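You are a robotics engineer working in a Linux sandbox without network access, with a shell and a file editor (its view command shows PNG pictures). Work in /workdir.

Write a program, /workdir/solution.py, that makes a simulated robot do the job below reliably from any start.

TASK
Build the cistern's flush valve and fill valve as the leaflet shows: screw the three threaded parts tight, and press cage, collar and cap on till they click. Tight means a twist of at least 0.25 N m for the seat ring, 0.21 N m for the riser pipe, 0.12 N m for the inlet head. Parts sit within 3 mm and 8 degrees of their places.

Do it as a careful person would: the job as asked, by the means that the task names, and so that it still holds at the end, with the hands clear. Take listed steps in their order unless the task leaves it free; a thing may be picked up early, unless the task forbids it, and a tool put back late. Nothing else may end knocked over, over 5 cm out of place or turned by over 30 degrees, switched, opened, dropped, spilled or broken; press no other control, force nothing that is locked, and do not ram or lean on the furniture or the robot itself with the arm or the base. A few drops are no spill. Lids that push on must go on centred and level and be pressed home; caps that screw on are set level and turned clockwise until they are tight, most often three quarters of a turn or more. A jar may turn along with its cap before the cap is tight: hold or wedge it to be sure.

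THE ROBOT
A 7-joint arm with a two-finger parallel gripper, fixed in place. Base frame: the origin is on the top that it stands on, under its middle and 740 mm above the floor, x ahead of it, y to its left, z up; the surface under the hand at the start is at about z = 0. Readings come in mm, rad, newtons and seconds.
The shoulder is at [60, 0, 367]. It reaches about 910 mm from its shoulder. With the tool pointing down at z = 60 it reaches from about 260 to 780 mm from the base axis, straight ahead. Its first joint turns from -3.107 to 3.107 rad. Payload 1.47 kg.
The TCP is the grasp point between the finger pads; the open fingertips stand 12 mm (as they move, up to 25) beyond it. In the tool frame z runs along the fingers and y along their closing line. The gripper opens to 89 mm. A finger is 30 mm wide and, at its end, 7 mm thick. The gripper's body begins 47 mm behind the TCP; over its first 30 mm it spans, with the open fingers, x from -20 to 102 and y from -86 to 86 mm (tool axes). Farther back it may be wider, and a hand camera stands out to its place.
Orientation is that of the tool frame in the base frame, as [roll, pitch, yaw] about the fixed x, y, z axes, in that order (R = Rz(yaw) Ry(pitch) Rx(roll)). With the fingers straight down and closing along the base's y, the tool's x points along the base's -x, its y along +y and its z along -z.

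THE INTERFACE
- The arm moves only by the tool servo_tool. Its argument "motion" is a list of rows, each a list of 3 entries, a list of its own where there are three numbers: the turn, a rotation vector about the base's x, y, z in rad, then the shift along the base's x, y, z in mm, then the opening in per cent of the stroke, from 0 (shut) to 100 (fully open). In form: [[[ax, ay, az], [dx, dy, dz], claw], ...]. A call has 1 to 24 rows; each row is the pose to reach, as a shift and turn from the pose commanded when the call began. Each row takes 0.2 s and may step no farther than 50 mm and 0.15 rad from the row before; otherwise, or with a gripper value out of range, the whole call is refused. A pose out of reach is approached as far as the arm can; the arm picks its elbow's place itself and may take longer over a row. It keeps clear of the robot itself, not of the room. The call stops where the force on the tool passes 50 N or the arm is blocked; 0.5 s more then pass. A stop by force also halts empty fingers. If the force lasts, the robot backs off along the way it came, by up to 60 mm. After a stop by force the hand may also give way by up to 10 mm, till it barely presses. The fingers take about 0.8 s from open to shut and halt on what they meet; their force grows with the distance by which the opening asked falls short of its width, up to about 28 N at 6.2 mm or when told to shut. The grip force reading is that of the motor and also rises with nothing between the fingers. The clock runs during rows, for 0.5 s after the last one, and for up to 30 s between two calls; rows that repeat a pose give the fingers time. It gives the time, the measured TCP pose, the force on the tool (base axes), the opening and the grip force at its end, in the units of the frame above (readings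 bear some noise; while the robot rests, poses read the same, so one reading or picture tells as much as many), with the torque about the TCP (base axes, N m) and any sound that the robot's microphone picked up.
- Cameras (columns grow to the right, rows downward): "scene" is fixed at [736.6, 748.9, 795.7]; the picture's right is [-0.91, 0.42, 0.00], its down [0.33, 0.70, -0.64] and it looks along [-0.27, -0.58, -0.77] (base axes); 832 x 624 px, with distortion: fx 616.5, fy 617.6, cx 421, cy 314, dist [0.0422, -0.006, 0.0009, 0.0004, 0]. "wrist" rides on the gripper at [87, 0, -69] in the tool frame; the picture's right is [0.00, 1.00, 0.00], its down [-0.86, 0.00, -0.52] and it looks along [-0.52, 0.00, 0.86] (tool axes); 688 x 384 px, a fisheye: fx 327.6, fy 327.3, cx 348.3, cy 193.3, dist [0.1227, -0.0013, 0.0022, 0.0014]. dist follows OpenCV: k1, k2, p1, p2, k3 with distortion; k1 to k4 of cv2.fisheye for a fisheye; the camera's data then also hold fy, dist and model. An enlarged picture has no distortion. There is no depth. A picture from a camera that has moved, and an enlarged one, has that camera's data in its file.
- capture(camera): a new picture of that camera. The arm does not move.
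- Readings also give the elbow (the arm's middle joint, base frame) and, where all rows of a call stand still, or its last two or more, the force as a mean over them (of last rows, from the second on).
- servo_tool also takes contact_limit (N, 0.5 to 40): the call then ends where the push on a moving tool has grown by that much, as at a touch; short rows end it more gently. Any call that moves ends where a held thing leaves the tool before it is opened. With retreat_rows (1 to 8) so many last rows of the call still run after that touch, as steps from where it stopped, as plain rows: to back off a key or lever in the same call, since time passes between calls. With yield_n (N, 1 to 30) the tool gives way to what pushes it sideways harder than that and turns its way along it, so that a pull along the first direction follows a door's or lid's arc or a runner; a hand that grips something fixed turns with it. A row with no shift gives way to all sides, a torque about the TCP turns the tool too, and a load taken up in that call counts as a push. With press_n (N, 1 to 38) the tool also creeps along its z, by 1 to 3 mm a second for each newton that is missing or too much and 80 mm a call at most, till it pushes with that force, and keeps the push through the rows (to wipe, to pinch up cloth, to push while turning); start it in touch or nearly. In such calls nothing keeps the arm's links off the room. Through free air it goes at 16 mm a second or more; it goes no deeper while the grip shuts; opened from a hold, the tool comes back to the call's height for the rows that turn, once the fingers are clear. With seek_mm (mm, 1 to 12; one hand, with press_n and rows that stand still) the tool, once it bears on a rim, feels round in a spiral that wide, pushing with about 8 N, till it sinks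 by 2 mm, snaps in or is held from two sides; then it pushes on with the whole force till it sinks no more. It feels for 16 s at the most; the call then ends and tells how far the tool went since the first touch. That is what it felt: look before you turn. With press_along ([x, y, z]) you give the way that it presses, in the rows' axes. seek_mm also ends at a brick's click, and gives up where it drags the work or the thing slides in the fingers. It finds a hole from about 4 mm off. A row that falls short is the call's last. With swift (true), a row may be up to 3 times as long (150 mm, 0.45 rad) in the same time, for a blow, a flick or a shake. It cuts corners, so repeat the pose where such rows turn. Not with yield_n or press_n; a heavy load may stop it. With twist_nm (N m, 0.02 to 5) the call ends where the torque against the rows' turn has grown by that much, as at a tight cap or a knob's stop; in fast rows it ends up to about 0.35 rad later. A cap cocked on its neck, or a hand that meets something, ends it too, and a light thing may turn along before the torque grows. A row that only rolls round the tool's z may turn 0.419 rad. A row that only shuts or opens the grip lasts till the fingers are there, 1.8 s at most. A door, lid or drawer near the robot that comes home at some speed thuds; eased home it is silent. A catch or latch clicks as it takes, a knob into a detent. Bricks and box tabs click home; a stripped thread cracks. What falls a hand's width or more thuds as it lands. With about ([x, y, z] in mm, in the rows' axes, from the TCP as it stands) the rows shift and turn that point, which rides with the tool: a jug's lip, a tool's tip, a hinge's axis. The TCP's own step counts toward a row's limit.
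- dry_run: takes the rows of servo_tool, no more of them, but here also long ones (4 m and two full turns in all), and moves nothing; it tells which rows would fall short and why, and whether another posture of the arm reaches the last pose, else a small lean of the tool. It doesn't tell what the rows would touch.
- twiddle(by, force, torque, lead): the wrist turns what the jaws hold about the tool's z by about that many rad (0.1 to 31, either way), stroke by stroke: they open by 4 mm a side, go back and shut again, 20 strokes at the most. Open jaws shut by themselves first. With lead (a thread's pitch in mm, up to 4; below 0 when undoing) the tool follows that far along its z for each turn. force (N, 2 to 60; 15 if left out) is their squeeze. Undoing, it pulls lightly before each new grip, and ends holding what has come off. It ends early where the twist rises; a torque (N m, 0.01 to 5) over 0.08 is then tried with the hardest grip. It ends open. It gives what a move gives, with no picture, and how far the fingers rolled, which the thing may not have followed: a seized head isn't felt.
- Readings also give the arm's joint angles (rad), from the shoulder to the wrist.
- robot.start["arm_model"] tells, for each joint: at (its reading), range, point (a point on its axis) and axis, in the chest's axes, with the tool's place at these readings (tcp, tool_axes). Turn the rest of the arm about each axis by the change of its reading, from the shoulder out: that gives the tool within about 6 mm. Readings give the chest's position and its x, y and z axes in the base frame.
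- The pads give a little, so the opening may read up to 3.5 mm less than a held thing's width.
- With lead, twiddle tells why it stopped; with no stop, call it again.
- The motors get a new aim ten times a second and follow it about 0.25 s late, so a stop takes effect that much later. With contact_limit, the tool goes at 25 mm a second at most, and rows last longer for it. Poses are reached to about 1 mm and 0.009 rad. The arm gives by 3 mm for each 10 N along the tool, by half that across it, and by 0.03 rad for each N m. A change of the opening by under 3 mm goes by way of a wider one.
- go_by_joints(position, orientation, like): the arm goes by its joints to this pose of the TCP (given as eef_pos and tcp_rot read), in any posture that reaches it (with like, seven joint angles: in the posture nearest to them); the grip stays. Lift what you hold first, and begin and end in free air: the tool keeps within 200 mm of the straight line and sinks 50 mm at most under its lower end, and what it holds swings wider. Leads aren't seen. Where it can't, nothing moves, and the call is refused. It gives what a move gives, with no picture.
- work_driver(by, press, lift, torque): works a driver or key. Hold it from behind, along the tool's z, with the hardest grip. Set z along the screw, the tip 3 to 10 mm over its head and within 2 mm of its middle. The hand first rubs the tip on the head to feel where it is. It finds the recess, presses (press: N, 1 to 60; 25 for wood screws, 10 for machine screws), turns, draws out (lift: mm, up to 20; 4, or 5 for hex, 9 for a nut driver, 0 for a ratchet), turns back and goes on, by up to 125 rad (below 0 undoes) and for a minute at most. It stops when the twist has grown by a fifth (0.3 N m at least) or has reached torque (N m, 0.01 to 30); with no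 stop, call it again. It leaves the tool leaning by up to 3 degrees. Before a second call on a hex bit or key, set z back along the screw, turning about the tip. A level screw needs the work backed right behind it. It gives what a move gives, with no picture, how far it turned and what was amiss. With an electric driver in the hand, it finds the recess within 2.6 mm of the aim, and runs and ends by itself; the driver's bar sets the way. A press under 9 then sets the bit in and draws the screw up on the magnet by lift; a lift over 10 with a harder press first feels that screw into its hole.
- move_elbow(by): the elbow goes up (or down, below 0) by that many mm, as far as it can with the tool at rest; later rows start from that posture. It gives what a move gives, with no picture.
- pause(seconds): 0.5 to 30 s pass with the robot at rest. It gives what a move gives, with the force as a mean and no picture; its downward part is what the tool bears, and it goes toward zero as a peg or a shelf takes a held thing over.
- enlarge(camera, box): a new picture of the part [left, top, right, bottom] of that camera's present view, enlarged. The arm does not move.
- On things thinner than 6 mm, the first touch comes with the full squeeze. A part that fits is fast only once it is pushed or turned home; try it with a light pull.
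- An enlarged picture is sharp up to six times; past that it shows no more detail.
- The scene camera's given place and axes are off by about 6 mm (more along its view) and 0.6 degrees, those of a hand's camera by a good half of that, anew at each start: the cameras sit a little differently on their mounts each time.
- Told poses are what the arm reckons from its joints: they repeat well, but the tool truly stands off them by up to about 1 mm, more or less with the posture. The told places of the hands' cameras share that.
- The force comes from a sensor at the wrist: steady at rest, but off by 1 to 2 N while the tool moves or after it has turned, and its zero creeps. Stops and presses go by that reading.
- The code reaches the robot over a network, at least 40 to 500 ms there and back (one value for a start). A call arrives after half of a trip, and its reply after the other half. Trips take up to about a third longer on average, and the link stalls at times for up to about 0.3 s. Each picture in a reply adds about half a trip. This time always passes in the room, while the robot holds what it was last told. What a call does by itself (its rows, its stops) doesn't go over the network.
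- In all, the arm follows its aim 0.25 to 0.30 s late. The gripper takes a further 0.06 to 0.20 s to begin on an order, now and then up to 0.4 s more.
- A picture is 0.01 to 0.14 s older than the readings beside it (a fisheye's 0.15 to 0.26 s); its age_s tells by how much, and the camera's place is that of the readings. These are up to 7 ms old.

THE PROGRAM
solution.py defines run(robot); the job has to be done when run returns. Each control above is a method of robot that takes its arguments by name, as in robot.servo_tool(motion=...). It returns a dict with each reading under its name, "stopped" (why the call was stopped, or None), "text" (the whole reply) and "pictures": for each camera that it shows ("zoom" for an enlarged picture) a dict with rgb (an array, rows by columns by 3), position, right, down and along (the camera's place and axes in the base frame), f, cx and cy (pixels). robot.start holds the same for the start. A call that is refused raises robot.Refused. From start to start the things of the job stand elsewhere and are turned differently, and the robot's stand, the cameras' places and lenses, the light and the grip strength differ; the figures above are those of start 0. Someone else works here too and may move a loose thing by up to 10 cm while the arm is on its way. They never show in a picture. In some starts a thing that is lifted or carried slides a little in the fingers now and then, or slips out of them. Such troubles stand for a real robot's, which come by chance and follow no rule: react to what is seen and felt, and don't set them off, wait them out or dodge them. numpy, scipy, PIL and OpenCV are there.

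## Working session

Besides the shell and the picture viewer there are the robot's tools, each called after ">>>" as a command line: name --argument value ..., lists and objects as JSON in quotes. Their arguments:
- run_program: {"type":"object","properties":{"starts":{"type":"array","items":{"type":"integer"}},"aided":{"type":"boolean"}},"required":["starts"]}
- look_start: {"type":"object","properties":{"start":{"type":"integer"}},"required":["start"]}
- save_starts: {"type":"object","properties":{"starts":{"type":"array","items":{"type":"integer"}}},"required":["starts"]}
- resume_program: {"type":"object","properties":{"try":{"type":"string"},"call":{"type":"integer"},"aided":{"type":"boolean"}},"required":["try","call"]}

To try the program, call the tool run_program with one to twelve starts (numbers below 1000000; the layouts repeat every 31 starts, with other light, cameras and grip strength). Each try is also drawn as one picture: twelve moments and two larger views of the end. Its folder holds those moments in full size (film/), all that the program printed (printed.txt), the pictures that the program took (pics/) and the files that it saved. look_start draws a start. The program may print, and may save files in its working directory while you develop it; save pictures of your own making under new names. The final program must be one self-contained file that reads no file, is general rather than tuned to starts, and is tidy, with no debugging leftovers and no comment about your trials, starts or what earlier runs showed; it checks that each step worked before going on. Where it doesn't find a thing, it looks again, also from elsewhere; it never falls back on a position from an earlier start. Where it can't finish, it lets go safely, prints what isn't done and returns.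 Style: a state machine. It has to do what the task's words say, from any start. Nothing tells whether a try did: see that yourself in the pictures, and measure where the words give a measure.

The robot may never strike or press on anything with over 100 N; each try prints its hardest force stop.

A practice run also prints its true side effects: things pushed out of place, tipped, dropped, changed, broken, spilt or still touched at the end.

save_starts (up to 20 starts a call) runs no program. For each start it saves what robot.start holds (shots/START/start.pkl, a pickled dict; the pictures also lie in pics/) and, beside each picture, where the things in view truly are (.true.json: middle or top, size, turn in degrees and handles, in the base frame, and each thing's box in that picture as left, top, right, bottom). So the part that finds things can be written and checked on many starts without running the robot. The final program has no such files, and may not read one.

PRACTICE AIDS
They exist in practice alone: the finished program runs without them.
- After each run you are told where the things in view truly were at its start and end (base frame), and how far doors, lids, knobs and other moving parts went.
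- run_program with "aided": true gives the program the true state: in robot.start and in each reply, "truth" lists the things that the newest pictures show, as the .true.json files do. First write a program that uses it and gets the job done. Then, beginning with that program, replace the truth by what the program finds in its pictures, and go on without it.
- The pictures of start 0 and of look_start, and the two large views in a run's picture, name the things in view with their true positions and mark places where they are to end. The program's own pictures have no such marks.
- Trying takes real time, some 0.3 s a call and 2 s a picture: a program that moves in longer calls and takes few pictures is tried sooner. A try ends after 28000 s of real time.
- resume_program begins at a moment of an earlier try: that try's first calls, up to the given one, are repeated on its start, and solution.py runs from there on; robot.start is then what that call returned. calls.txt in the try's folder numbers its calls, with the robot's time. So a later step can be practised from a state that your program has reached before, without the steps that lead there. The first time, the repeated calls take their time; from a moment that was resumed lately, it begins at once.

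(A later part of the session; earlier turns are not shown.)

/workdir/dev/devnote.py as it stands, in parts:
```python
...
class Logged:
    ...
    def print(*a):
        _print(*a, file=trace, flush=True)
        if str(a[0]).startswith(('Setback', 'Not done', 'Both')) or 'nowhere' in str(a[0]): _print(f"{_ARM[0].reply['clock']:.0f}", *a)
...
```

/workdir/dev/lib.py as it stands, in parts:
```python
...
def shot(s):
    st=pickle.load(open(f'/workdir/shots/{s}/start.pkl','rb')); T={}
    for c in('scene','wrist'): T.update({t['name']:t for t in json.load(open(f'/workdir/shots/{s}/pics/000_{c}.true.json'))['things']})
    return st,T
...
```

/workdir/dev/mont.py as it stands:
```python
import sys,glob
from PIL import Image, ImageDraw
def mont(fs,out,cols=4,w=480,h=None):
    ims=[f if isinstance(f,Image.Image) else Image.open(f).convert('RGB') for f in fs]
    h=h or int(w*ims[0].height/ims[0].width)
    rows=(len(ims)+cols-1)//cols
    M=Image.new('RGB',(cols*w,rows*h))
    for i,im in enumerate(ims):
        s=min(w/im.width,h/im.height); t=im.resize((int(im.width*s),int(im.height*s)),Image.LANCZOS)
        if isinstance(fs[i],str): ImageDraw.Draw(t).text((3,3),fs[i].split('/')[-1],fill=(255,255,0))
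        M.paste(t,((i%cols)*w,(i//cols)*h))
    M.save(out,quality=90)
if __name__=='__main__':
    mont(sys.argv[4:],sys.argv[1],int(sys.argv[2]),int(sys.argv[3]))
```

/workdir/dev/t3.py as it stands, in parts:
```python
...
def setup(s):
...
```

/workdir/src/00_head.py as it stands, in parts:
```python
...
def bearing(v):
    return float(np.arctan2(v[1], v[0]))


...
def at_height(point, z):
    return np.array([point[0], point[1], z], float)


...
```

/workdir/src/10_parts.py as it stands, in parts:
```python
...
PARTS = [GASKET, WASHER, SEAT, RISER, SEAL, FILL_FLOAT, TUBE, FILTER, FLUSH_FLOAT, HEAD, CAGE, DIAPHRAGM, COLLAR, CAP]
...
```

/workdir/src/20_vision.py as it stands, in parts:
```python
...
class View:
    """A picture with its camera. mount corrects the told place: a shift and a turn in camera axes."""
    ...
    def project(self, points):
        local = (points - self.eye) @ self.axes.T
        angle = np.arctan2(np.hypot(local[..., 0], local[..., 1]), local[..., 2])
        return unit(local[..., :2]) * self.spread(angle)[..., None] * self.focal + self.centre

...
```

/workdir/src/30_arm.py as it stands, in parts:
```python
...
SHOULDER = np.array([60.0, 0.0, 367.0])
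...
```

```bash
cd /workdir; cat src/20_vision.py src/25_panels.py; cat dev/lib.py dev/devnote.py
```

```text
# ---------------------------------------------------------------------------------------- seeing

# Hue (middle and half width, degrees), saturation and brightness (1 is the table's) of each paint,
# in a picture that is balanced so that the table has TABLE_COLOUR.
PAINTS = {
    "red": (2, 12, 0.48, 1.0, 0.2, 9), "orange": (19, 9, 0.67, 1.0, 0.25, 9),
    "yellow": (44, 11, 0.6, 1.0, 0.3, 9), "green": (112, 32, 0.3, 1.0, 0.12, 9),
    "teal": (176, 22, 0.3, 1.0, 0.12, 9), "blue": (217, 17, 0.35, 1.0, 0.12, 9),
    "black": (0, 180, 0.0, 0.5, 0.0, 0.45), "grey": (0, 180, 0.0, 0.19, 0.35, 1.05),
    "white": (0, 180, 0.0, 0.22, 0.8, 9), "wood": (27, 8, 0.45, 0.8, 0.3, 9),
}
TABLE_COLOUR = np.array([165.0, 148.0, 115.0])
DIRECTIONS = 8


class View:
    """A picture with its camera. mount corrects the told place: a shift and a turn in camera axes."""

    def __init__(self, picture, mount=np.zeros(6), balance=np.ones(3)):
        self.picture, self.balance = picture, balance
        self.rgb = np.asarray(picture["rgb"], np.float32)
        self.extent = np.array(self.rgb.shape[1::-1])
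        self.focal = np.array([picture["f"], picture.get("fy", picture["f"])])
        self.centre = np.array([picture["cx"], picture["cy"]])
        self.remount(mount)

    def remount(self, mount):
        axes = np.array([self.picture[name] for name in ("right", "down", "along")], float)
        self.eye = self.picture["position"] + mount[:3] @ axes
        self.axes = turn(mount[3:]) @ axes
        self.smaller = {}

    def shrunk(self, factor):
        factor = 2 ** (round(4 * np.log2(factor)) / 4)
        if factor not in self.smaller:
            picture = dict(self.picture, rgb=cv2.resize(self.rgb, None, None, factor, factor, cv2.INTER_AREA))
            view = self.smaller[factor] = View(picture, balance=self.balance)
            view.eye, view.axes = self.eye, self.axes
            view.focal, view.centre = self.focal * factor, (self.centre + 0.5) * factor - 0.5
        return self.smaller[factor]

    def spread(self, angle):
        """How far from the picture's centre, in focal lengths, a ray at this angle falls."""
        model, k = self.picture.get("model"), self.picture.get("dist")
        if model == "fisheye":
            return angle * np.polyval([*k[::-1], 1.0], angle ** 2)
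        slope = np.tan(np.minimum(angle, 1.0 if model == "radial" else 1.5))
        return slope * np.polyval([k[4], k[1], k[0], 1.0], slope ** 2) if model == "radial" else slope

    def project(self, points):
        local = (points - self.eye) @ self.axes.T
        angle = np.arctan2(np.hypot(local[..., 0], local[..., 1]), local[..., 2])
        return unit(local[..., :2]) * self.spread(angle)[..., None] * self.focal + self.centre

    def meet(self, pixels, z):
        """Where the rays of these pixels reach the height z."""
        offset = (pixels - self.centre) / self.focal
        angles = np.linspace(0, 1.5, 1500)
        angle = np.interp(np.linalg.norm(offset, axis=-1, keepdims=True), self.spread(angles), angles)
        rays = np.concatenate([unit(offset) * np.sin(angle), np.cos(angle)], -1) @ self.axes
        return self.eye + rays * (z - self.eye[2]) / np.minimum(rays[..., 2:], -1e-3)

    def scale(self, point):
        return self.focal[0] / np.linalg.norm(point - self.eye)

    def shows(self, pixels, margin=2):
        return ((pixels >= margin) & (pixels < self.extent - 1 - margin)).all(-1)

    def sample(self, image, points):
        """The image's values at these points; NaN outside the picture."""
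        pixels = self.project(points)
        column, row = np.moveaxis(np.clip(pixels.round().astype(int), 0, self.extent - 1), -1, 0)
        values = image[row, column].astype(float)
        values[~self.shows(pixels)] = np.nan
        return values

    def table_balance(self, point):
        """The gains that give the table round this point its usual hue."""
        grid = np.mgrid[-240:241:8, -240:241:8, 0:1].reshape(3, -1).T + at_height(point, 0)
        colours = self.sample(cv2.blur(self.rgb, (3, 3)), grid) + 1.0
        tints = np.log(colours / colours[:, 1:2])[np.isfinite(colours[:, 0])]
        usual = np.median(tints, 0)
        for _ in range(4):
            off = np.linalg.norm(tints - usual, axis=1)
            usual = np.median(tints[off <= np.median(off)], 0)
        return TABLE_COLOUR / TABLE_COLOUR[1] / np.exp(usual)

    @cached_property
    def hsv(self):
        hue, saturation, value = cv2.split(cv2.cvtColor(
            cv2.GaussianBlur(self.rgb, (0, 0), 0.7) * self.balance.astype(np.float32), cv2.COLOR_RGB2HSV))
        table = (np.abs(hue - 40) < 12) & (np.abs(saturation - 0.31) < 0.07)
        return hue, saturation, value / max(np.median(value[table] if table.mean() > 0.05 else value), 1.0)

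    def paint(self, colour):
        middle, width, dull, vivid, dark, bright = PAINTS[colour]
        hue, saturation, value = self.hsv
        return ((np.abs((hue - middle + 180) % 360 - 180) <= width) & (saturation >= dull)
                & (saturation <= vivid) & (value >= dark) & (value <= bright)).astype(np.float32)

    @cached_property
    def gradients(self):
        smooth = cv2.GaussianBlur(np.log(self.rgb + 25), (0, 0), 0.9)
        return cv2.Sobel(smooth, cv2.CV_32F, 1, 0) / 8, cv2.Sobel(smooth, cv2.CV_32F, 0, 1) / 8

    @cached_property
    def edge_maps(self):
        """For each direction of an edge's normal, how surely such an edge passes each pixel."""
        gx, gy = self.gradients
        cosine, sine = (gx * gx - gy * gy).sum(2), 2 * (gx * gy).sum(2)
        strength = np.hypot(cosine, sine) ** 0.5
        ridge = strength / (cv2.dilate(strength, np.ones((3, 3), np.uint8)) + 1e-6)
        sure = np.clip((strength - 0.01) / 0.03, 0, 1) * np.clip(2 * ridge - 0.5, 0, 1)
        doubled = np.arctan2(sine, cosine)
        return [sure * np.clip(1.7 - np.abs(wrap(doubled - 2 * np.pi * k / DIRECTIONS)) * 1.6, 0, 1)
                for k in range(DIRECTIONS)]

    def outline(self, thing, spacing, screens=()):
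        """The thing's visible edges: points, their pixels and their normals in the picture."""
        points, tangents = thing.edges(self.eye, spacing)
        for screen in screens:
            seen = ~screen.hides(points, self.eye)
            points, tangents = points[seen], tangents[seen]
        pixels = self.project(points)
        return points, pixels, unit(self.project(points + 0.02 * tangents) - pixels)[:, ::-1] * [1, -1]

    def silhouette(self, thing):
        """Pixels that the thing covers, and pixels just beside it."""
        radii, heights = thing.shape.section.T[..., None]
        rims = self.project(thing.revolve(radii, heights, np.linspace(0, 2 * np.pi, 17))).reshape(-1, 17, 2)
        corner = rims.min((0, 1)).astype(int) - 8
        rims = ((rims - corner) * 16).astype(np.int32)
        mask = np.zeros(rims.max((0, 1))[::-1] // 16 + 8, np.uint8)
        for rim, following in zip(rims, np.roll(rims, -1, 0)):
            for quad in np.stack([rim[:-1], rim[1:], following[1:], following[:-1]], 1):
                cv2.fillConvexPoly(mask, quad, 1, cv2.LINE_8, 4)
        beside = cv2.dilate(mask, np.ones((9, 9), np.uint8)) - cv2.dilate(mask, np.ones((3, 3), np.uint8))
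        groups = [np.argwhere(m)[:, ::-1] + corner for m in (mask, beside)]
        return [g[(np.arange(60) * 0.618 % 1 * len(g)).astype(int)] for g in groups]

    def nearest_edges(self, pixels, normals, reach):
        """How far along its normal each pixel has an edge, and whether it has one."""
        offsets = np.arange(-np.ceil(reach) - 1, np.ceil(reach) + 1.1, 0.5)
        places = (pixels[:, None] + offsets[:, None] * normals[:, None]).astype(np.float32)
        gx, gy = (cv2.remap(g, places, None, cv2.INTER_LINEAR) for g in self.gradients)
        nx, ny = normals.T[..., None, None]
        strength = np.linalg.norm(gx * nx + gy * ny, axis=2)
        before, here, after = strength[:, :-4], strength[:, 2:-2], strength[:, 4:]
        peak = ((here > strength[:, 1:-3]) & (here >= strength[:, 3:-1]) & (here > 0.018)
                & (here > 2.5 * np.linalg.norm(gx * ny - gy * nx, axis=2)[:, 2:-2]))
        exact = offsets[2:-2] + np.clip((before - after) / (2 * (before - 2 * here + after) - 1e-9), -0.5, 0.5)
        best = (peak * np.sqrt(here) * np.exp(-(1.5 * exact / reach) ** 2)).argmax(1)
        return exact[np.arange(len(best)), best], peak.any(1)


def slide_template(view, thing, reach, screens=(), paint=None):
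    """Slides the thing's picture by up to reach pixels; returns the best score and its shift."""
    scale = view.scale(thing.middle)
    _, pixels, normals = view.outline(thing, max(2.0 / scale, thing.shape.size / 40), screens)
    if len(pixels) < 8:
        return 0.0, np.zeros(2)
    side = 2 * reach + 1

    def mean_over(images, places):
        total = np.zeros((side, side), np.float32)
        for image, (left, top) in zip(images, places.round().astype(int) - reach):
            window = image[max(top, 0):max(top + side, 0), max(left, 0):max(left + side, 0)]
            row, column = max(-top, 0), max(-left, 0)
            total[row:row + window.shape[0], column:column + window.shape[1]] += window
        return total / len(places)

    bins = (np.arctan2(normals[:, 1], normals[:, 0]) / np.pi * DIRECTIONS).round().astype(int) % DIRECTIONS
    score = mean_over([view.edge_maps[k] for k in bins], pixels)
    if paint is not None:
        inside, beside = (mean_over([paint] * len(group), group) for group in view.silhouette(thing))
        score *= np.clip(inside * 1.8, 0, 1) * (1 - 0.5 * beside)
    row, column = np.unravel_index(cv2.GaussianBlur(score, (0, 0), 0.7).argmax(), score.shape)
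    return float(score[row, column]), np.array([column, row], float) - reach


def fallen_axes(shape):
    """The ways in which the axis of a part that has fallen over may point."""
    count = 72 if shape.height > 80 else 24
    slopes = shape.lying_slopes() + ([0.7, 1.1] if shape.height < 22 else [])
    lying = [heading(angle) * np.cos(slope) + UP * np.sin(slope)
             for slope in slopes for angle in np.linspace(0, 2 * np.pi, count, False)]
    return lying if shape.reversible else lying + [-UP]


def scan(view, shape, axes, floor=0.0, admit=lambda point: True, cell=48):
    """The likeliest places of a shape on a level surface, anywhere in the view, the best first."""
    paint = view.paint(shape.colour)
    cover = cv2.boxFilter(paint, -1, (cell + 16, cell + 16), normalize=False)
    pixels = np.mgrid[cell // 3:view.extent[0]:cell, cell // 3:view.extent[1]:cell].reshape(2, -1).T
    found = []
    for pixel, point in zip(pixels, view.meet(pixels, shape.radius)):
        painted = cover[pixel[1], pixel[0]]
        if not admit(point) or not 40 * view.scale(point) ** 2 < painted:
            continue
        tries = []
        for axis in axes:
            z = floor + shape.depth_below_middle(axis)
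            score, shift = slide_template(view, Thing(shape, view.meet(pixel, z), axis), cell // 2 + 2, paint=paint)
            tries.append(Thing(shape, view.meet(pixel + shift, z), axis, score))
        for thing in sorted(tries, key=lambda t: -t.quality)[:3]:
            if thing.quality > 0.12:
                score, shift = slide_template(view, thing, 4, paint=paint)
                middle = view.meet(view.project(thing.middle) + shift, thing.middle[2])
                found.append(Thing(shape, middle, thing.axis, score))
    distinct = []
    for thing in sorted(found, key=lambda t: -t.quality):
        if admit(thing.middle) and all(level_distance(thing.middle, t.middle) > shape.size / 2 for t in distinct):
            distinct.append(thing)
    return distinct


def home_in(view, thing, reach, screens=(), by_colour=True):
    """Shifts a thing on its level, by up to reach mm, to where it suits the picture best."""
    small = view.shrunk(min(1.0, max(70 / thing.shape.size, 1.0) / view.scale(thing.middle)))
    paint = small.paint(thing.shape.colour) if by_colour else None
    score, shift = slide_template(small, thing, int(reach * small.scale(thing.middle)) + 1, screens, paint)
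    return Thing(thing.shape, small.meet(small.project(thing.middle) + shift, thing.middle[2]), thing.axis, score)


def edge_pairs(view, thing, reach, screens=()):
    """The thing's edge points that have a picture edge within reach mm, with that edge and its normal;
    and the share of all its edge points that lie right on one."""
    scale = view.scale(thing.middle)
    points, pixels, normals = view.outline(thing, max(1.5 / scale, thing.shape.radius / 14), screens)
    total, shown = len(points), view.shows(pixels)
    points, pixels, normals = points[shown], pixels[shown], normals[shown]
    if len(points) < 12:
        return points[:0], pixels[:0], normals[:0], 0.0
    offsets, found = view.nearest_edges(pixels, normals, max(reach * scale, 1.5))
    share = (found & (np.abs(offsets) < max(0.2 * scale, 0.8))).sum() / max(len(points), 0.7 * total)
    return points[found], (pixels + offsets[:, None] * normals)[found], normals[found], float(share)


def softened(errors):
    """Residuals whose squares grow only logarithmically, so that stray edges count for little."""
    return np.sign(errors) * np.sqrt(np.log1p(errors ** 2))


def fit(view, start, shift_doubt, lean_doubt, screens=(), axes=np.eye(3)):
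    """Fits a thing to the picture's edges. The doubts tell how far it may be from the start along and
    about the given axes."""
    doubts = np.concatenate([np.broadcast_to(shift_doubt, 3), np.broadcast_to(lean_doubt, 3)])
    thing, scale = start, view.scale(start.middle)
    for reach in (2.0, 1.2, 0.7, 0.4, 0.3):
        points, edges, normals, _ = edge_pairs(view, thing, reach, screens)
        if len(points) < 12:
            return Thing(start.shape, start.middle, start.axis)
        noise = max(0.3 * reach, 0.4 / scale)
        weight = np.sqrt(60 / max(len(points), 60))
        offset = np.concatenate([(thing.middle - start.middle) @ axes, np.cross(start.axis, thing.axis) @ axes])

        def residuals(x):
            step = x * doubts
            moved = (points - thing.middle) @ turn(axes @ step[3:]).T + thing.middle + axes @ step[:3]
            errors = ((view.project(moved) - edges) * normals).sum(1) / scale
            return np.concatenate([weight * softened(errors / noise), x + offset / doubts])

        step = least_squares(residuals, np.zeros(6), method="lm", max_nfev=80).x * doubts
        thing = Thing(thing.shape, thing.middle + axes @ step[:3], turn(axes @ step[3:]) @ thing.axis)
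    thing.quality = edge_pairs(view, thing, 0.3, screens)[3]
    return thing


def find_panel(view, colour, inside, outside, centres, yaws):
    """Place and turn of a flat thing: its paint shows at the points inside, and not at those outside."""
    paint = cv2.GaussianBlur(view.paint(colour), (0, 0), 1.5)
    weights = np.concatenate([np.full(len(inside), 1 / len(inside)), np.full(len(outside), -1 / len(outside))])
    pattern = np.vstack([inside, outside])
    best = (-np.inf, None, None)
    for step in (5.0, 1.5, None):
        for yaw in yaws:
            scores = np.nan_to_num(view.sample(paint, centres[:, None] + pattern @ turn(yaw * UP).T), nan=0.4) @ weights
            best = max(best, (scores.max(), centres[scores.argmax()], yaw), key=lambda entry: entry[0])
        if step:
            centres, yaws = best[1] + level_grid(4 * step, step), best[2] + np.arange(-4, 5) * step / 150
    return best


def level_grid(reach, step):
    return np.mgrid[-reach:reach + 0.01:step, -reach:reach + 0.01:step, 0:1].reshape(3, -1).T


def border(half_length, half_width, z=0.0):
    """Points round a level rectangle."""
    run = np.linspace(-0.9, 0.9, 10)
    return np.array([(x * half_length, y * half_width, z)
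                     for side in (-1, 1) for t in run for x, y in ((t, side), (side, t))])


import sys,json,pickle,time,glob,os
os.environ['OPENBLAS_NUM_THREADS']='1'
sys.path.insert(0,'/workdir/dev')
for _f in sorted(glob.glob('/workdir/src/*.py')): exec(compile(open(_f).read(),_f,'exec'))
from mont import mont
from PIL import Image
np.set_printoptions(suppress=True,precision=3,linewidth=170)
def shot(s):
    st=pickle.load(open(f'/workdir/shots/{s}/start.pkl','rb')); T={}
    for c in('scene','wrist'): T.update({t['name']:t for t in json.load(open(f'/workdir/shots/{s}/pics/000_{c}.true.json'))['things']})
    return st,T
def loadpic(path):
    p=json.load(open(path[:-4]+'.json')); p={k:(np.array(v) if isinstance(v,list) else v) for k,v in p.items()}; p['rgb']=np.array(Image.open(path).convert('RGB')); return p
def draw(v,things,screens=()):
    im=np.clip(v.rgb,0,255).astype(np.uint8).copy()
    for t in things:
        for u in v.outline(t,1.0,screens)[1]: cv2.circle(im,tuple(int(x) for x in np.round(u*16)),14,(255,0,255),-1,cv2.LINE_AA,4)
    return Image.fromarray(im)
def rectify(v,c,z,half,res):
    g=np.arange(-half,half,res); P=np.stack(np.meshgrid(g+c[0],-g+c[1],[z]),-1)[:,:,0]
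    return cv2.remap(v.rgb,v.project(P).astype(np.float32),None,cv2.INTER_LINEAR)
def note(*a,**k): pass
def load_state(run,call,state=None):
    src=open('/workdir/dev/devnote.py').read(); g=globals()
    exec(src[src.index('def _named'):src.index('def _save')],g)
    d=glob.glob(f'/workdir/runs/{run}*')[0]; f=open(d+'/states.pkl','rb'); best=None
    while True:
        try: e=pickle.load(f)
        except EOFError: break
        if e[0]==call and (best is None or e[1]==state): best=e
    class R:
        start=dict(eef_pos=[500,0,300],tcp_rot=[3.14,0,0],opening=88,**{'joint angles':[0]*7}); Refused=KeyError
    job=Job(R); data=_dec(best[2],_named())
    data['cameras']['latest']={c:(dict(p,rgb=np.zeros(p['rgb'],np.uint8)),pose) for c,(p,pose) in data['cameras']['latest'].items()}
    for n,o in _owners(job).items(): vars(o).update(data[n])
    return job


import os, pickle, time
_N = [0]; _ARM = []; _T0 = time.time()
def _fmt(a):
    if isinstance(a, np.ndarray): return '[' + ' '.join(f'{x:.3f}' if np.abs(a).max() <= 1.0001 else f'{x:.2f}'.rstrip('0').rstrip('.') for x in a.ravel()) + ']'
    if isinstance(a, (list, tuple)): return '(' + ', '.join(_fmt(x) for x in a) + ')'
    if isinstance(a, (float, np.floating)): return f'{a:.2f}'
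    return str(a)
def _named():
    d = {('shape', s.name): s for s in PARTS + [OUTLET, INLET]}
    d.update({('step', s.part.name): s for s in STEPS}); d.update({('state', s.name): s for s in State})
    d.update({('cls', c.__name__): c for c in (Thing, Block, Pose, Grip, Job, Arm, Bench, Lookout, Cameras, View)})
    return d
def _enc(o, names):
    if id(o) in names: return ('@', names[id(o)])
    if isinstance(o, (Thing, Block, Pose, Grip)): return ('#', type(o).__name__, {k: _enc(v, names) for k, v in vars(o).items()})
    if isinstance(o, dict): return ('d', isinstance(o, Counter), [(_enc(k, names), _enc(v, names)) for k, v in o.items()])
    if isinstance(o, list): return ('l', [_enc(v, names) for v in o])
    if isinstance(o, tuple): return ('t', [_enc(v, names) for v in o])
    return ('v', o)
def _dec(e, N):
    if e[0] == '@': return N[e[1]]
    if e[0] == '#':
        o = object.__new__(N['cls', e[1]]); o.__dict__.update({k: _dec(v, N) for k, v in e[2].items()}); return o
    if e[0] == 'd':
        d = {_dec(k, N): _dec(v, N) for k, v in e[2]}; return Counter(d) if e[1] else d
    if e[0] == 'l': return [_dec(v, N) for v in e[1]]
    if e[0] == 't': return tuple(_dec(v, N) for v in e[1])
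    return e[1]
def _owners(job): return dict(job=job, arm=job.arm, bench=job.bench, cameras=job.lookout.cameras)
def _save(job, state):
    names = {id(v): k for k, v in _named().items()}
    data = {n: {k: v for k, v in vars(o).items() if k not in ('robot', 'arm', 'bench', 'lookout', 'reply', 'latest') and not callable(v)} for n, o in _owners(job).items()}
    data['cameras']['latest'] = {c: (dict(p, rgb=p['rgb'].shape), pose) for c, (p, pose) in job.lookout.cameras.latest.items()}
    with open('states.pkl', 'ab') as f: pickle.dump((job.robot.n, state.name, _enc(data, names)), f)
def note(*args, view=None, things=(), screens=(), job=None, state=None):
    tag = ''
    if job is not None and hasattr(job.robot, 'n'):
        _save(job, state); tag = f'call {job.robot.n} real {time.time() - _T0:.0f} cpu {time.process_time():.0f}'
    if view is not None:
        _N[0] += 1; tag = f' <n{_N[0]:03d}>'
        im = np.clip(view.rgb, 0, 255).astype(np.uint8)[..., ::-1].copy()
        for t in things:
            if t is not None:
                for u in view.outline(t, max(1.0, 5 / view.scale(t.middle)), screens)[1]:
                    if np.abs(u).max() < 5000: cv2.circle(im, tuple(int(x) for x in np.round(u * 16)), 18, (255, 0, 255), -1, cv2.LINE_AA, 4)
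        cv2.imwrite(f'n{_N[0]:03d}.jpg', im)
    print(f"{_ARM[0].reply['clock'] if _ARM else 0:6.1f}", *[_fmt(a) for a in args], tag)
class Logged:
    """dev: counts and logs calls"""
    def __init__(self, robot, first=0):
        self._r, self.n, self.start, self.Refused = robot, first, robot.start, robot.Refused
        self._f = open('log.txt', 'w')
    def __getattr__(self, name):
        def call(**a):
            self.n += 1
            b = {k: v for k, v in a.items() if k != 'motion'}
            if 'motion' in a: b['rows'] = len(a['motion']); b['last'] = _fmt([np.array(a['motion'][-1][0]), np.array(a['motion'][-1][1]), a['motion'][-1][2]])
            try:
                r = getattr(self._r, name)(**a)
            except Exception as e:
                _print(self.n, name, b, 'REFUSED', e, file=self._f, flush=True); raise
            _print(self.n, name, b, '->', r.get('heard', '') if name in ('enlarge', 'capture') else ' | '.join(l for l in r['text'].splitlines() if not l.startswith('chest')), file=self._f, flush=True)
            return r
        return call
def short(arm): return ' | '.join(l for l in arm.reply['text'].splitlines() if not l.startswith(('chest','elbow','joint','clock','tcp_rot'))).replace('; the commanded pose is now the measured one', '')[:230]
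import builtins
_print = builtins.print
def run(robot):
    global print
    trace = open('trace.txt', 'w')
    def print(*a):
        _print(*a, file=trace, flush=True)
        if str(a[0]).startswith(('Setback', 'Not done', 'Both')) or 'nowhere' in str(a[0]): _print(f"{_ARM[0].reply['clock']:.0f}", *a)
    resume = globals().get('RESUME')
    job = Job(Logged(robot, resume[0] if resume else 0)); _ARM.append(job.arm)
    state = State.DECIDE
    if resume:
        data = _dec(resume[2], _named()); state = State[resume[1]]
        data['cameras']['latest'] = {c: (dict(p, rgb=np.zeros(p['rgb'], np.uint8)), pose) for c, (p, pose) in data['cameras']['latest'].items()}
        for n, o in _owners(job).items(): vars(o).update(data[n])
        job.visits[state] -= 1
    if 'hook' in globals(): state = hook(job) or state
    job.run(state)
```

```bash
cd /workdir; ls runs | tail -30; for s in 1 ; do echo == $s; cat runs/025_start$s/printed.txt | head -60; done
```

```text
005_start0
006_start30
007_start30
008_start30
009_start30
010_start30
011_start30
012_start30
013_start30
014_start30
015_start30
016_start30
017_start30
018_start30
019_start30
020_start0
021_start0
022_start0
023_start33
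023_start40
023_start48
023_start56
025_start1
025_start10
025_start14
025_start19
025_start3
025_start4
025_start6
025_start8
== 1
79 Setback: TEST DROP of the inlet head at [ 339. -101.  220.].
123 Setback: the inlet head is not where it was.
165 Setback: a free move ended early (stopped in row 17: the arm was blocked (hand on something outside); the commanded pose is now the measured one).
172 Setback: a free move ended early (stopped in row 2: the arm was blocked (hand on something outside); the commanded pose is now the measured one).
180 Setback: a free move ended early (stopped in row 2: the arm was blocked (hand on something outside); the commanded pose is now the measured one).
187 Setback: a free move ended early (stopped in row 2: the arm was blocked (hand on something outside); the commanded pose is now the measured one).
194 Setback: a free move ended early (stopped in row 2: the arm was blocked (hand on something outside); the commanded pose is now the measured one).
DROP inlet head: FAILED after 120 s, picks 2
224 Setback: TEST DROP of the inlet washer at [369.  42. 118.].
244 Setback: the inlet washer is not on its valve.
267 Setback: the inlet washer is not on its valve.
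291 Setback: the inlet washer is not on its valve.
314 Setback: the inlet washer is not on its valve.
337 Setback: the inlet washer is not on its valve.
360 Setback: the inlet washer is not on its valve.
DROP inlet washer: FAILED after 136 s, picks 0
383 Setback: TEST DROP of the diaphragm at [ 347. -193.  246.].
DROP diaphragm: recovered after 43 s, picks 1
446 Setback: TEST DROP of the fill float at [368.  43. 189.].
Traceback (most recent call last):
  File "solution.py", line 2114, in run
    job.run(state)
    ~~~~~~~^^^^^^^
  File "solution.py", line 1581, in run
    state = getattr(self, state.name.lower())()
  File "solution.py", line 1984, in check
    seen = self.look_at_newest()
  File "solution.py", line 1968, in look_at_newest
    seen = self.lookout.measure_mounted(bench.mounted[step.part])
  File "solution.py", line 1522, in measure_mounted
    for z in np.arange(step.rest, mounted[step.guide].top[2] + 6, 3) for axis in axes]
                                  ~~~~~~~^^^^^^^^^^^^
KeyError: <<run_path>.Shape object at 0x7f8e3da36ea0>
```

```bash
cd /workdir; awk '$1+0>=75 && $1+0<=200 || /^Setback/' runs/025_start1/trace.txt | grep -v refresh | cut -c1-230 | head -60; ls runs/025_start1 | grep -v '^n[0-9]' | head -20
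```

```text
  75.5 ===== DECIDE inlet head inlet head call 62 real 121 cpu 15
  75.5 ===== MOUNT inlet head inlet head call 62 real 121 cpu 15
Setback: TEST DROP of the inlet head at [ 339. -101.  220.].
  79.1 ===== RECOVER inlet head inlet head call 63 real 126 cpu 15
  83.1 ===== DECIDE inlet head inlet head call 65 real 130 cpu 15
  83.1 ===== SEARCH inlet head inlet head call 65 real 130 cpu 15
  86.7 identify wrist inlet head 0.26 ((inlet head, 0.20)) [451.83 105.91 48.5] [0.000 0.000 1.000]  <n027>
  86.7 identify wrist inlet head 0.21 ((inlet head, 0.16)) [364.79 71.45 48.5] [0.000 0.000 -1.000]  <n028>
  86.7 identify wrist inlet head 0.20 ((inlet head, 0.12)) [369.47 -10.11 48.5] [0.000 0.000 -1.000]  <n029>
  86.7 identify scene inlet head 0.24 ((inlet head, 0.19)) [-113.87 -121.26 18.5] [0.000 0.000 -1.000]  <n030>
  86.7 identify scene inlet head 0.23 ((inlet head, 0.00)) [290.66 -709.39 18.5] [0.000 0.000 1.000]  <n031>
  86.7 identify scene inlet head 0.21 ((inlet head, 0.17)) [-322.24 -402.97 18.5] [0.000 0.000 -1.000]  <n032>
  86.7 identify wrist inlet head 0.37 ((inlet head, 0.43)) [322.21 -8.09 20.47] [-0.705 -0.709 0.002]  <n033>
  86.7 identify wrist inlet head 0.36 ((inlet head, 0.43)) [434.02 -253.24 21.53] [0.706 -0.708 0.005]  <n034>
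  86.7 identify wrist inlet head 0.35 ((inlet head, 0.33)) [454.9 -224.45 19.16] [-0.706 0.708 -0.017]  <n035>
  86.7 identify scene inlet head 0.46 ((inlet head, 0.00)) [292.49 -668.04 19] [-0.966 0.259 0.000]  <n036>
  86.7 identify scene inlet head 0.44 ((inlet head, 0.44)) [229.92 -884.47 19.12] [-0.976 0.218 0.006]  <n037>
  86.7 identify scene inlet head 0.40 ((inlet head, 0.49)) [339.44 -722.54 20.15] [-0.989 0.144 0.027]  <n038>
  86.7 ===== DECIDE inlet head inlet head call 81 real 195 cpu 38
  86.7 ===== PICK inlet head inlet head call 81 real 195 cpu 38
  86.7 grip None 
  86.7 ===== MAKE_ROOM inlet head inlet head call 81 real 195 cpu 38
 123.3 identify wrist inlet head 0.49 ((inlet head, 0.09)) [361.13 -735.66 20.58] [0.950 -0.311 0.033]  <n039>
Setback: the inlet head is not where it was.
 123.3 ===== RECOVER inlet head inlet head call 87 real 205 cpu 39
 128.4 ===== DECIDE inlet head inlet head call 89 real 208 cpu 39
 128.4 ===== SEARCH inlet head inlet head call 89 real 208 cpu 39
 131.5 identify wrist inlet head 0.27 ((inlet head, 0.22)) [430.2 -483.63 18.5] [0.000 0.000 -1.000]  <n040>
 131.5 identify scene inlet head 0.22 ((inlet head, 0.17)) [-111.27 -118.91 18.5] [0.000 0.000 -1.000]  <n041>
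 131.5 identify wrist inlet head 0.35 ((inlet head, 0.63)) [429.71 -485.24 19.06] [-1.000 -0.006 0.003]  <n042>
 131.5 ===== DECIDE inlet head inlet head call 96 real 226 cpu 43
 131.5 ===== PICK inlet head inlet head call 96 real 226 cpu 43
 131.5 grip ([599.21 -0.94 33.07 0.95 0.65 -0.47], 0.80, 2.71, False, 60.00, 54.00, 47.85) 
 148.5 identify wrist inlet head 0.63 ((inlet head, 0.79)) [430.43 -486.2 19.73] [-1.000 -0.001 0.005]  <n043>
 148.5 grip ([600.33 -0.94 33.74 0.94 0.65 -0.47], 0.80, 2.70, False, 60.00, 54.00, 39.84) 
 156.1 gripped 37.70 38.00 27.60 (0.00, 0.10, 0.10) [0.073 0.009 -0.143] 
 157.8 ===== DECIDE inlet head inlet head call 108 real 245 cpu 45
 157.8 ===== SET_DOWN inlet head inlet head call 108 real 245 cpu 45
 159.1 in hand [2.46 -0.32 23.23] [-0.700 -0.004 -0.714] moved [-0.316 -0.319 0.490] 0.89  <n044>
Setback: a free move ended early (stopped in row 17: the arm was blocked (hand on something outside); the commanded pose is now the measured one).
 164.9 ===== RECOVER inlet head inlet head call 113 real 254 cpu 45
 168.9 ===== DECIDE inlet head inlet head call 115 real 259 cpu 45
 168.9 ===== SET_DOWN inlet head inlet head call 115 real 259 cpu 45
 170.2 in hand [1.24 -0.2 23.53] [-0.699 -0.004 -0.715] moved [-1.22 0.12 0.3] 0.87  <n045>
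Setback: a free move ended early (stopped in row 2: the arm was blocked (hand on something outside); the commanded pose is now the measured one).
 172.2 ===== RECOVER inlet head inlet head call 119 real 264 cpu 45
 176.2 ===== DECIDE inlet head inlet head call 121 real 269 cpu 45
 176.2 ===== SET_DOWN inlet head inlet head call 121 real 269 cpu 45
 177.4 in hand [1.03 -0.26 23.17] [-0.696 -0.003 -0.718] moved [-0.208 -0.062 -0.358] 0.85  <n046>
Setback: a free move ended early (stopped in row 2: the arm was blocked (hand on something outside); the commanded pose is now the measured one).
 179.5 ===== RECOVER inlet head inlet head call 125 real 274 cpu 46
 183.4 ===== DECIDE inlet head inlet head call 127 real 278 cpu 46
 183.4 ===== SET_DOWN inlet head inlet head call 127 real 278 cpu 46
 184.7 in hand [1.09 -0.23 23.42] [-0.696 -0.005 -0.718] moved [0.057 0.033 0.244] 0.83  <n047>
Setback: a free move ended early (stopped in row 2: the arm was blocked (hand on something outside); the commanded pose is now the measured one).
 186.7 ===== RECOVER inlet head inlet head call 131 real 284 cpu 46
 190.8 ===== DECIDE inlet head inlet head call 133 real 287 cpu 46
 190.8 ===== SET_DOWN inlet head inlet head call 133 real 287 cpu 46
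 192.0 in hand [0.71 -0.01 23.48] [-0.696 -0.004 -0.718] moved [-0.375 0.217 0.060] 0.85  <n048>
Setback: a free move ended early (stopped in row 2: the arm was blocked (hand on something outside); the commanded pose is now the measured one).
calls.txt
film
film.png
log.txt
pics
printed.txt
solution.py
states.pkl
trace.txt
```

```bash
cd /workdir; grep -n "blocked" runs/025_start1/log.txt | cut -c1-600 | head -3
```

```text
113:113 servo_tool {'rows': 19, 'last': '([0.75 1.44 -0.75], [-64.04 73.83 3.19], 0.00)'} -> clock: 164.9 | eef_pos: [361.6, -429.5, 73.1] | tcp_rot: [-2.882, 0.442, -0.69] | ft_force: [-0.2, 0.3, -0.2] | wrist_torque: [-0.04, -0.05, 0.01] | opening: 37.7 | grasp_force: 27.7 | joint angles: [-0.705, 1.002, -0.443, 1.347, 0.468, 1.407, -0.515] | elbow: [253.0, -194.0, 484.8] | joints allow a turn about the tool's z of: [3.84, -3.142] | the wrist leant on something, up to 46 N | hardest press of base, trunk or arm so far: 34 N | stops so far: 1 | stopped in row 17: the arm was blocked (hand on s
119:119 servo_tool {'rows': 7, 'last': '([0.100 0.384 -0.120], [-13.14 16.73 -22.04], 0.00)'} -> clock: 172.2 | eef_pos: [359.5, -428.6, 94.6] | tcp_rot: [-2.889, 0.452, -0.702] | ft_force: [0.3, -0.1, -0.3] | wrist_torque: [0.01, 0.04, 0.02] | opening: 37.7 | grasp_force: 28.1 | joint angles: [-0.698, 0.962, -0.454, 1.354, 0.452, 1.445, -0.496] | elbow: [250.0, -190.1, 496.1] | joints allow a turn about the tool's z of: [3.84, -3.142] | the wrist leant on something, up to 50 N | hardest press of base, trunk or arm so far: 50 N | stops so far: 2 | stopped in row 2: the arm was blocked (hand on
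125:125 servo_tool {'rows': 7, 'last': '([0.094 0.366 -0.110], [-10.59 15.95 -43.88], 0.00)'} -> clock: 179.5 | eef_pos: [356.7, -426.8, 116.6] | tcp_rot: [-2.899, 0.471, -0.721] | ft_force: [-0.1, -0.1, -0.2] | wrist_torque: [0.01, -0.02, -0.01] | opening: 37.7 | grasp_force: 28.0 | joint angles: [-0.693, 0.927, -0.466, 1.354, 0.435, 1.491, -0.471] | elbow: [247.0, -185.9, 505.9] | joints allow a turn about the tool's z of: [3.84, -3.316] | the wrist leant on something, up to 51 N | hardest press of base, trunk or arm so far: 51 N | stops so far: 3 | stopped in row 2: the arm was blocked (han
```

View /workdir/runs/025_start1/film.png

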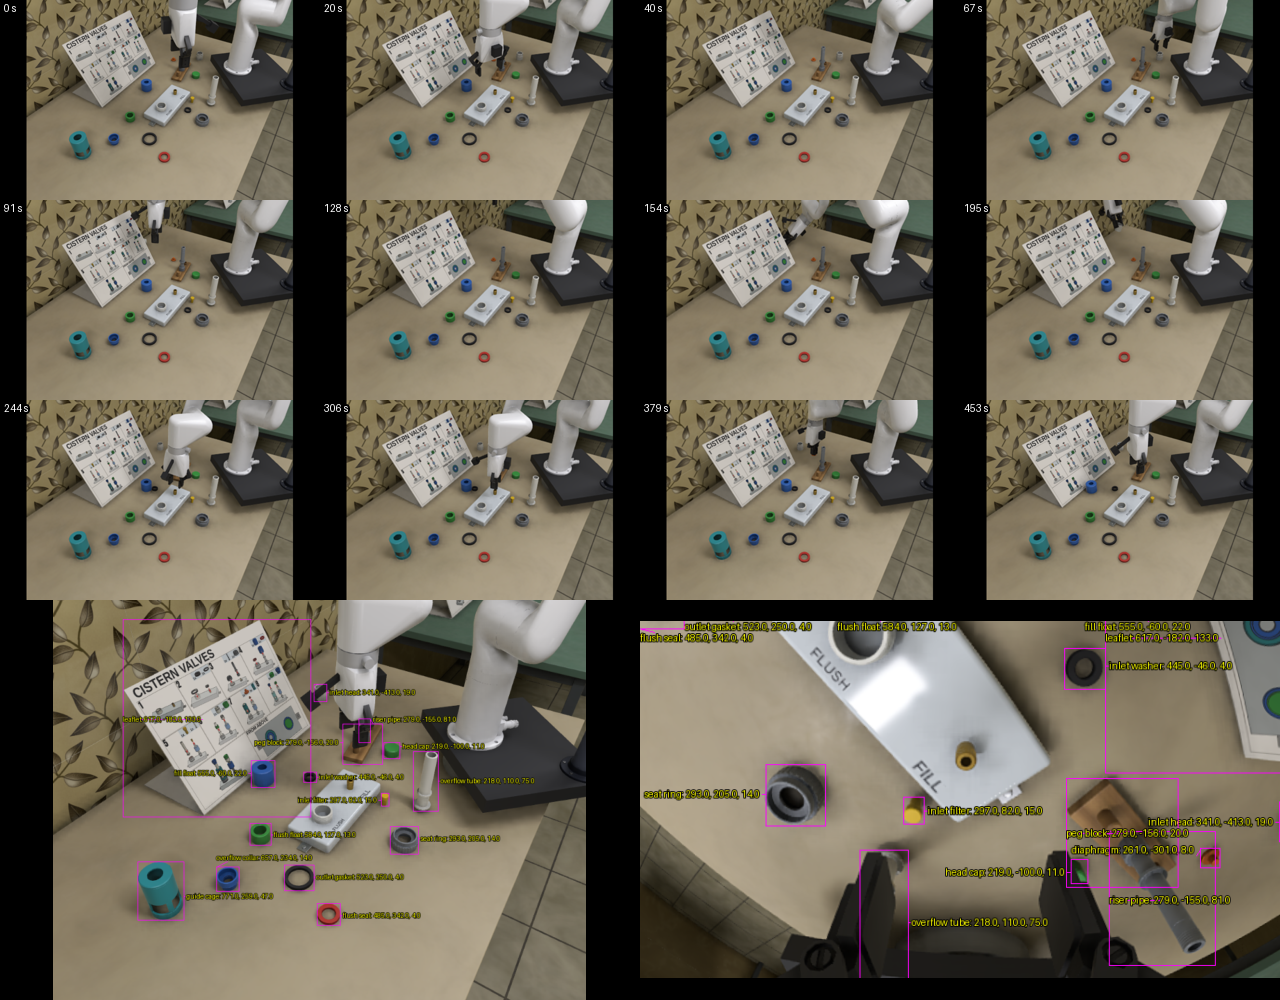

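```bash
cd /workdir; cat > dev/t7.py <<'E'
from lib import *
ims=[]
for s in range(31):
    st,T=shot(s)
    v=View(st['pictures']['scene'])
    if s==0: print(list(T)); print(T['leaflet']); print([t for n,t in T.items() if 'base' in n or 'stub' in n or 'cistern' in n])
    break
E
cd dev; python3 t7.py; sed -n 1,25p t3.py
```

```text
['outlet gasket', 'flush seal', 'overflow tube', 'flush float', 'inlet washer', 'fill float', 'inlet filter', 'diaphragm', 'seat ring', 'guide cage', 'overflow collar', 'riser pipe', 'inlet head', 'head cap', 'leaflet', 'peg block']
{'name': 'leaflet', 'centre': [781.0, -92.0, 133.0], 'size': [420.0, 193.0, 265.0], 'yaw': -134.0, 'tilt': 0, 'foot_top_z': [0.0, 265.0], 'box': [10, 133, 464, 459]}
[]
from lib import *
cv2.setNumThreads(1)
class Fake:
    class Refused(Exception): pass
    def __init__(s,st): s.start=st
    def capture(s,camera): return {'pictures':s.start['pictures']}
def setup(s):
    st,T=shot(s); J=Job(Fake(st)); B,L=J.bench,J.lookout
    v=View(st['pictures']['scene']); v.balance=v.table_balance(v.meet(v.centre,0)); O=[]
    for sh in (GASKET,SEAL,FILL_FLOAT,CAGE,COLLAR,DIAPHRAGM,SEAT,RISER,FLUSH_FLOAT):
        if sh.name not in T: continue
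        t0=Thing(sh,np.array(T[sh.name]['centre']),UP); t=home_in(v,t0,50)
        if t.quality>.4: O.append((t0.middle,v.project(t.middle)))
    def res(x):
        v.remount(x*[6,6,9,.01,.01,.01]); return np.r_[np.concatenate([v.project(P)-u for P,u in O]),x*.5]
    L.cameras.mounts['scene']=least_squares(res,np.zeros(6),loss='soft_l1').x*[6,6,9,.01,.01,.01]
    assert L.spot_base('scene'); L.spot_leaflet(); v=L.cameras.present('scene')
    for sh in PARTS:
        if sh.name not in T: continue
        t=Thing(sh,np.array(T[sh.name]['centre']),UP)
        if T[sh.name]['tilt']>10:
            t=max((home_in(v,Thing(sh,t.middle,a),3) for a in fallen_axes(sh)),key=by_quality); t=t.moved(max(-t.lowest,0)*UP)
        else: t=Thing.standing(sh,t.middle,T[sh.name]['foot_top_z'][0])
        B.loose[sh]=t; B.table_points.append(t.middle)
    L.spot_peg_block('scene',B.loose[RISER])
```

```bash
cd /workdir; sed -n 26,80p dev/t3.py; cat > dev/t7.py <<'E'
src=open('/workdir/dev/t3.py').read()
exec(src[:src.index('    for sh in PARTS:')]+'    return J,v,T\n')
ims=[]
for s in range(31):
    J,v,T=setup(s); b=J.bench.base
    res=5
    a=np.arange(-1000,1000,res); c=np.arange(800,-500,-res)
    A,C=np.meshgrid(a,c); P=at_height(b.middle,0)+A[...,None]*b.axes[:,0]+C[...,None]*b.axes[:,1]
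    im=np.clip(cv2.remap(v.rgb,v.project(P).astype(np.float32),None,cv2.INTER_LINEAR),0,255).astype(np.uint8)
    for y in (-200,500): cv2.line(im,(0,(800-y)//res),(400,(800-y)//res),(255,0,0),1)
    sh=(at_height(SHOULDER,0)-b.middle)@b.axes
    cv2.circle(im,(int((sh[0]+1000)/res),int((800-sh[1])/res)),4,(0,255,255),-1)
    cv2.putText(im,str(s),(4,20),0,.7,(255,255,0),2)
    ims.append(im); print(s,sh[:2].round(),round(np.degrees(bearing(b.axes[:,0]))),T['leaflet']['yaw'],end=' | ')
ims.append(ims[0]*0)
for k in (0,1):
    Image.fromarray(np.vstack([np.hstack(ims[k*16+r*4:k*16+r*4+4]) for r in range(4)])).save(f'/workdir/v/wall{k}.jpg')
E
cd dev; time python3 t7.py
```

```text
    return J
def job(s):
    J=setup(s); B=J.bench; o=[f'{s}: stubs r '+' '.join(f'{level_distance(t.middle,SHOULDER):.0f}' for t in B.stubs)]; t0=time.time()
    def fetch(sh):
        t=B.loose[sh]; g=best_grip(t,B.obstacles([t]))
        if not g:
            o.append(f'   {sh.name} BLOCKED')
            for th in sorted(B.loose.values(), key=lambda x: t.distance(x.middle) - x.highest / 3):
                if th is not t and t.distance(th.middle) < 150 and best_grip(th, B.obstacles([th])): return fetch(th.shape)
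            return
        del B.loose[sh]; h=between_fingers(g.pose,t)
        p=best_resting_pose(h,g.width,B.free_spots(),B.obstacles()+B.to_come(),g.pose.position)
        if p is None: o.append(f'   {sh.name} NO REST'); return
        B.loose[sh]=n=p.to_world(h)
        o.append(f'   fetch {sh.name} r{level_distance(t.middle,SHOULDER):.0f} lean{t.lean:.1f} pitch {np.arcsin(g.pose.rotation[2,0]):.2f} x {g.pose.to_tool(t).middle[0]:.0f} {g.slants_in} roll {g.pose.polar()[3]:.1f} gap {hand_clearances([g.pose],g.opening,B.obstacles([n]))[0]:.0f} -> r{level_distance(n.middle,SHOULDER):.0f} lean{n.lean:.1f} pitch {np.arcsin(p.rotation[2,0]):.2f} roll {p.polar()[3]:.1f} gap {hand_clearances([p],g.opening,B.obstacles([n]))[0]:.0f} spots {len(B.free_spots())}')
    while J.steps:
        step=J.step
        while (a:=J.awkward_part()): J.fetches[a]+=1; fetch(a)
        if step.part in B.loose:
            t=B.loose[step.part]; g=best_grip(t,B.obstacles([t]))
            if not g: o.append(f'   {t.shape.name} NO GRIP')
            else:
                gap=hand_clearances([g.pose],g.opening,B.obstacles([t]))[0]
                if g.pose.rotation[2,0] or gap<8 or abs(g.pose.polar()[3])>1.7: o.append(f'   {t.shape.name} r{g.pose.polar()[0]:.0f} pitch {np.arcsin(g.pose.rotation[2,0]):.2f} x {g.pose.to_tool(t).middle[0]:.0f} {g.slants_in} roll {g.pose.polar()[3]:.1f} gap {gap:.0f}')
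            del B.loose[step.part]
        B.mounted[step.part]=Thing.standing(step.part,J.on_valve(step,0),step.rest)
        if step.twist:
            e=J.stroke_ends()
            if e[1]-e[0]<3.6: o.append(f'   {step.part.name} sector {e}')
        J.steps.pop(0)
    return '\n'.join(o)+f'  [{time.time()-t0:.0f}s]'
if __name__=='__main__':
    from multiprocessing import Pool
    for r in Pool(2).imap(job,[int(a) for a in sys.argv[1:]] or range(31)): print(r,flush=True)
0 [ 405. -244.] -134 -134.0 | Traceback (most recent call last):
  File "/workdir/dev/t7.py", line 14, in <module>
    ims.append(im); print(s,sh[:2].round(),round(np.degrees(bearing(b.axes[:,0]))),T['leaflet']['yaw'],end=' | ')
                                                                                   ~^^^^^^^^^^^
KeyError: 'leaflet'

real	0m7.930s
user	0m7.106s
sys	0m0.820s
```

```bash
cd /workdir/dev; sed -i "s/T\['leaflet'\]\['yaw'\]/T.get('leaflet',{}).get('yaw')/" t7.py; time python3 t7.py
```

```text
0 [ 405. -244.] -134 -134.0 | 1 [ 307. -188.] -135 None | 2 [ 356. -243.] -134 -123.0 | 3 [ 307. -142.] -134 None | 4 [ 304. -193.] -134 -137.0 | 5 [ 308. -239.] -135 None | 6 [-102. -218.] -89 -98.0 | 7 [ 363. -126.] -137 -126.0 | 8 [ 408. -187.] -135 -130.0 | 9 [ 356. -239.] -135 -135.0 | 10 [ 355. -242.] -134 -138.0 | 11 [ 355. -196.] -134 -126.0 | 12 [ 356. -242.] -134 -135.0 | 13 [ 304. -193.] -134 -131.0 | 14 [ 254. -243.] -134 -149.0 | 15 [ 308. -238.] -135 -134.0 | 16 [ 406. -192.] -134 -134.0 | 17 [ 398. -225.] -89 -89.0 | 18 [-245. -276.] 1 None | 19 [ 355. -244.] -134 -138.0 | 20 [ 335. -237.] -179 None | 21 [ 308. -190.] -134 None | 22 [ 257. -192.] -134 -133.0 | 23 [ 301. -245.] -133 -135.0 | 24 [ 304. -194.] -134 -130.0 | 25 [ 457. -190.] -135 None | 26 [ 357. -238.] -135 -137.0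 | 27 [ 357. -241.] -134 None | 28 [ 237. -283.] -179 -177.0 | 29 [ 306. -241.] -134 -130.0 | 30 [ 235. -284.] -179 176.0 | 
real	1m56.807s
user	1m47.912s
sys	0m8.769s
```

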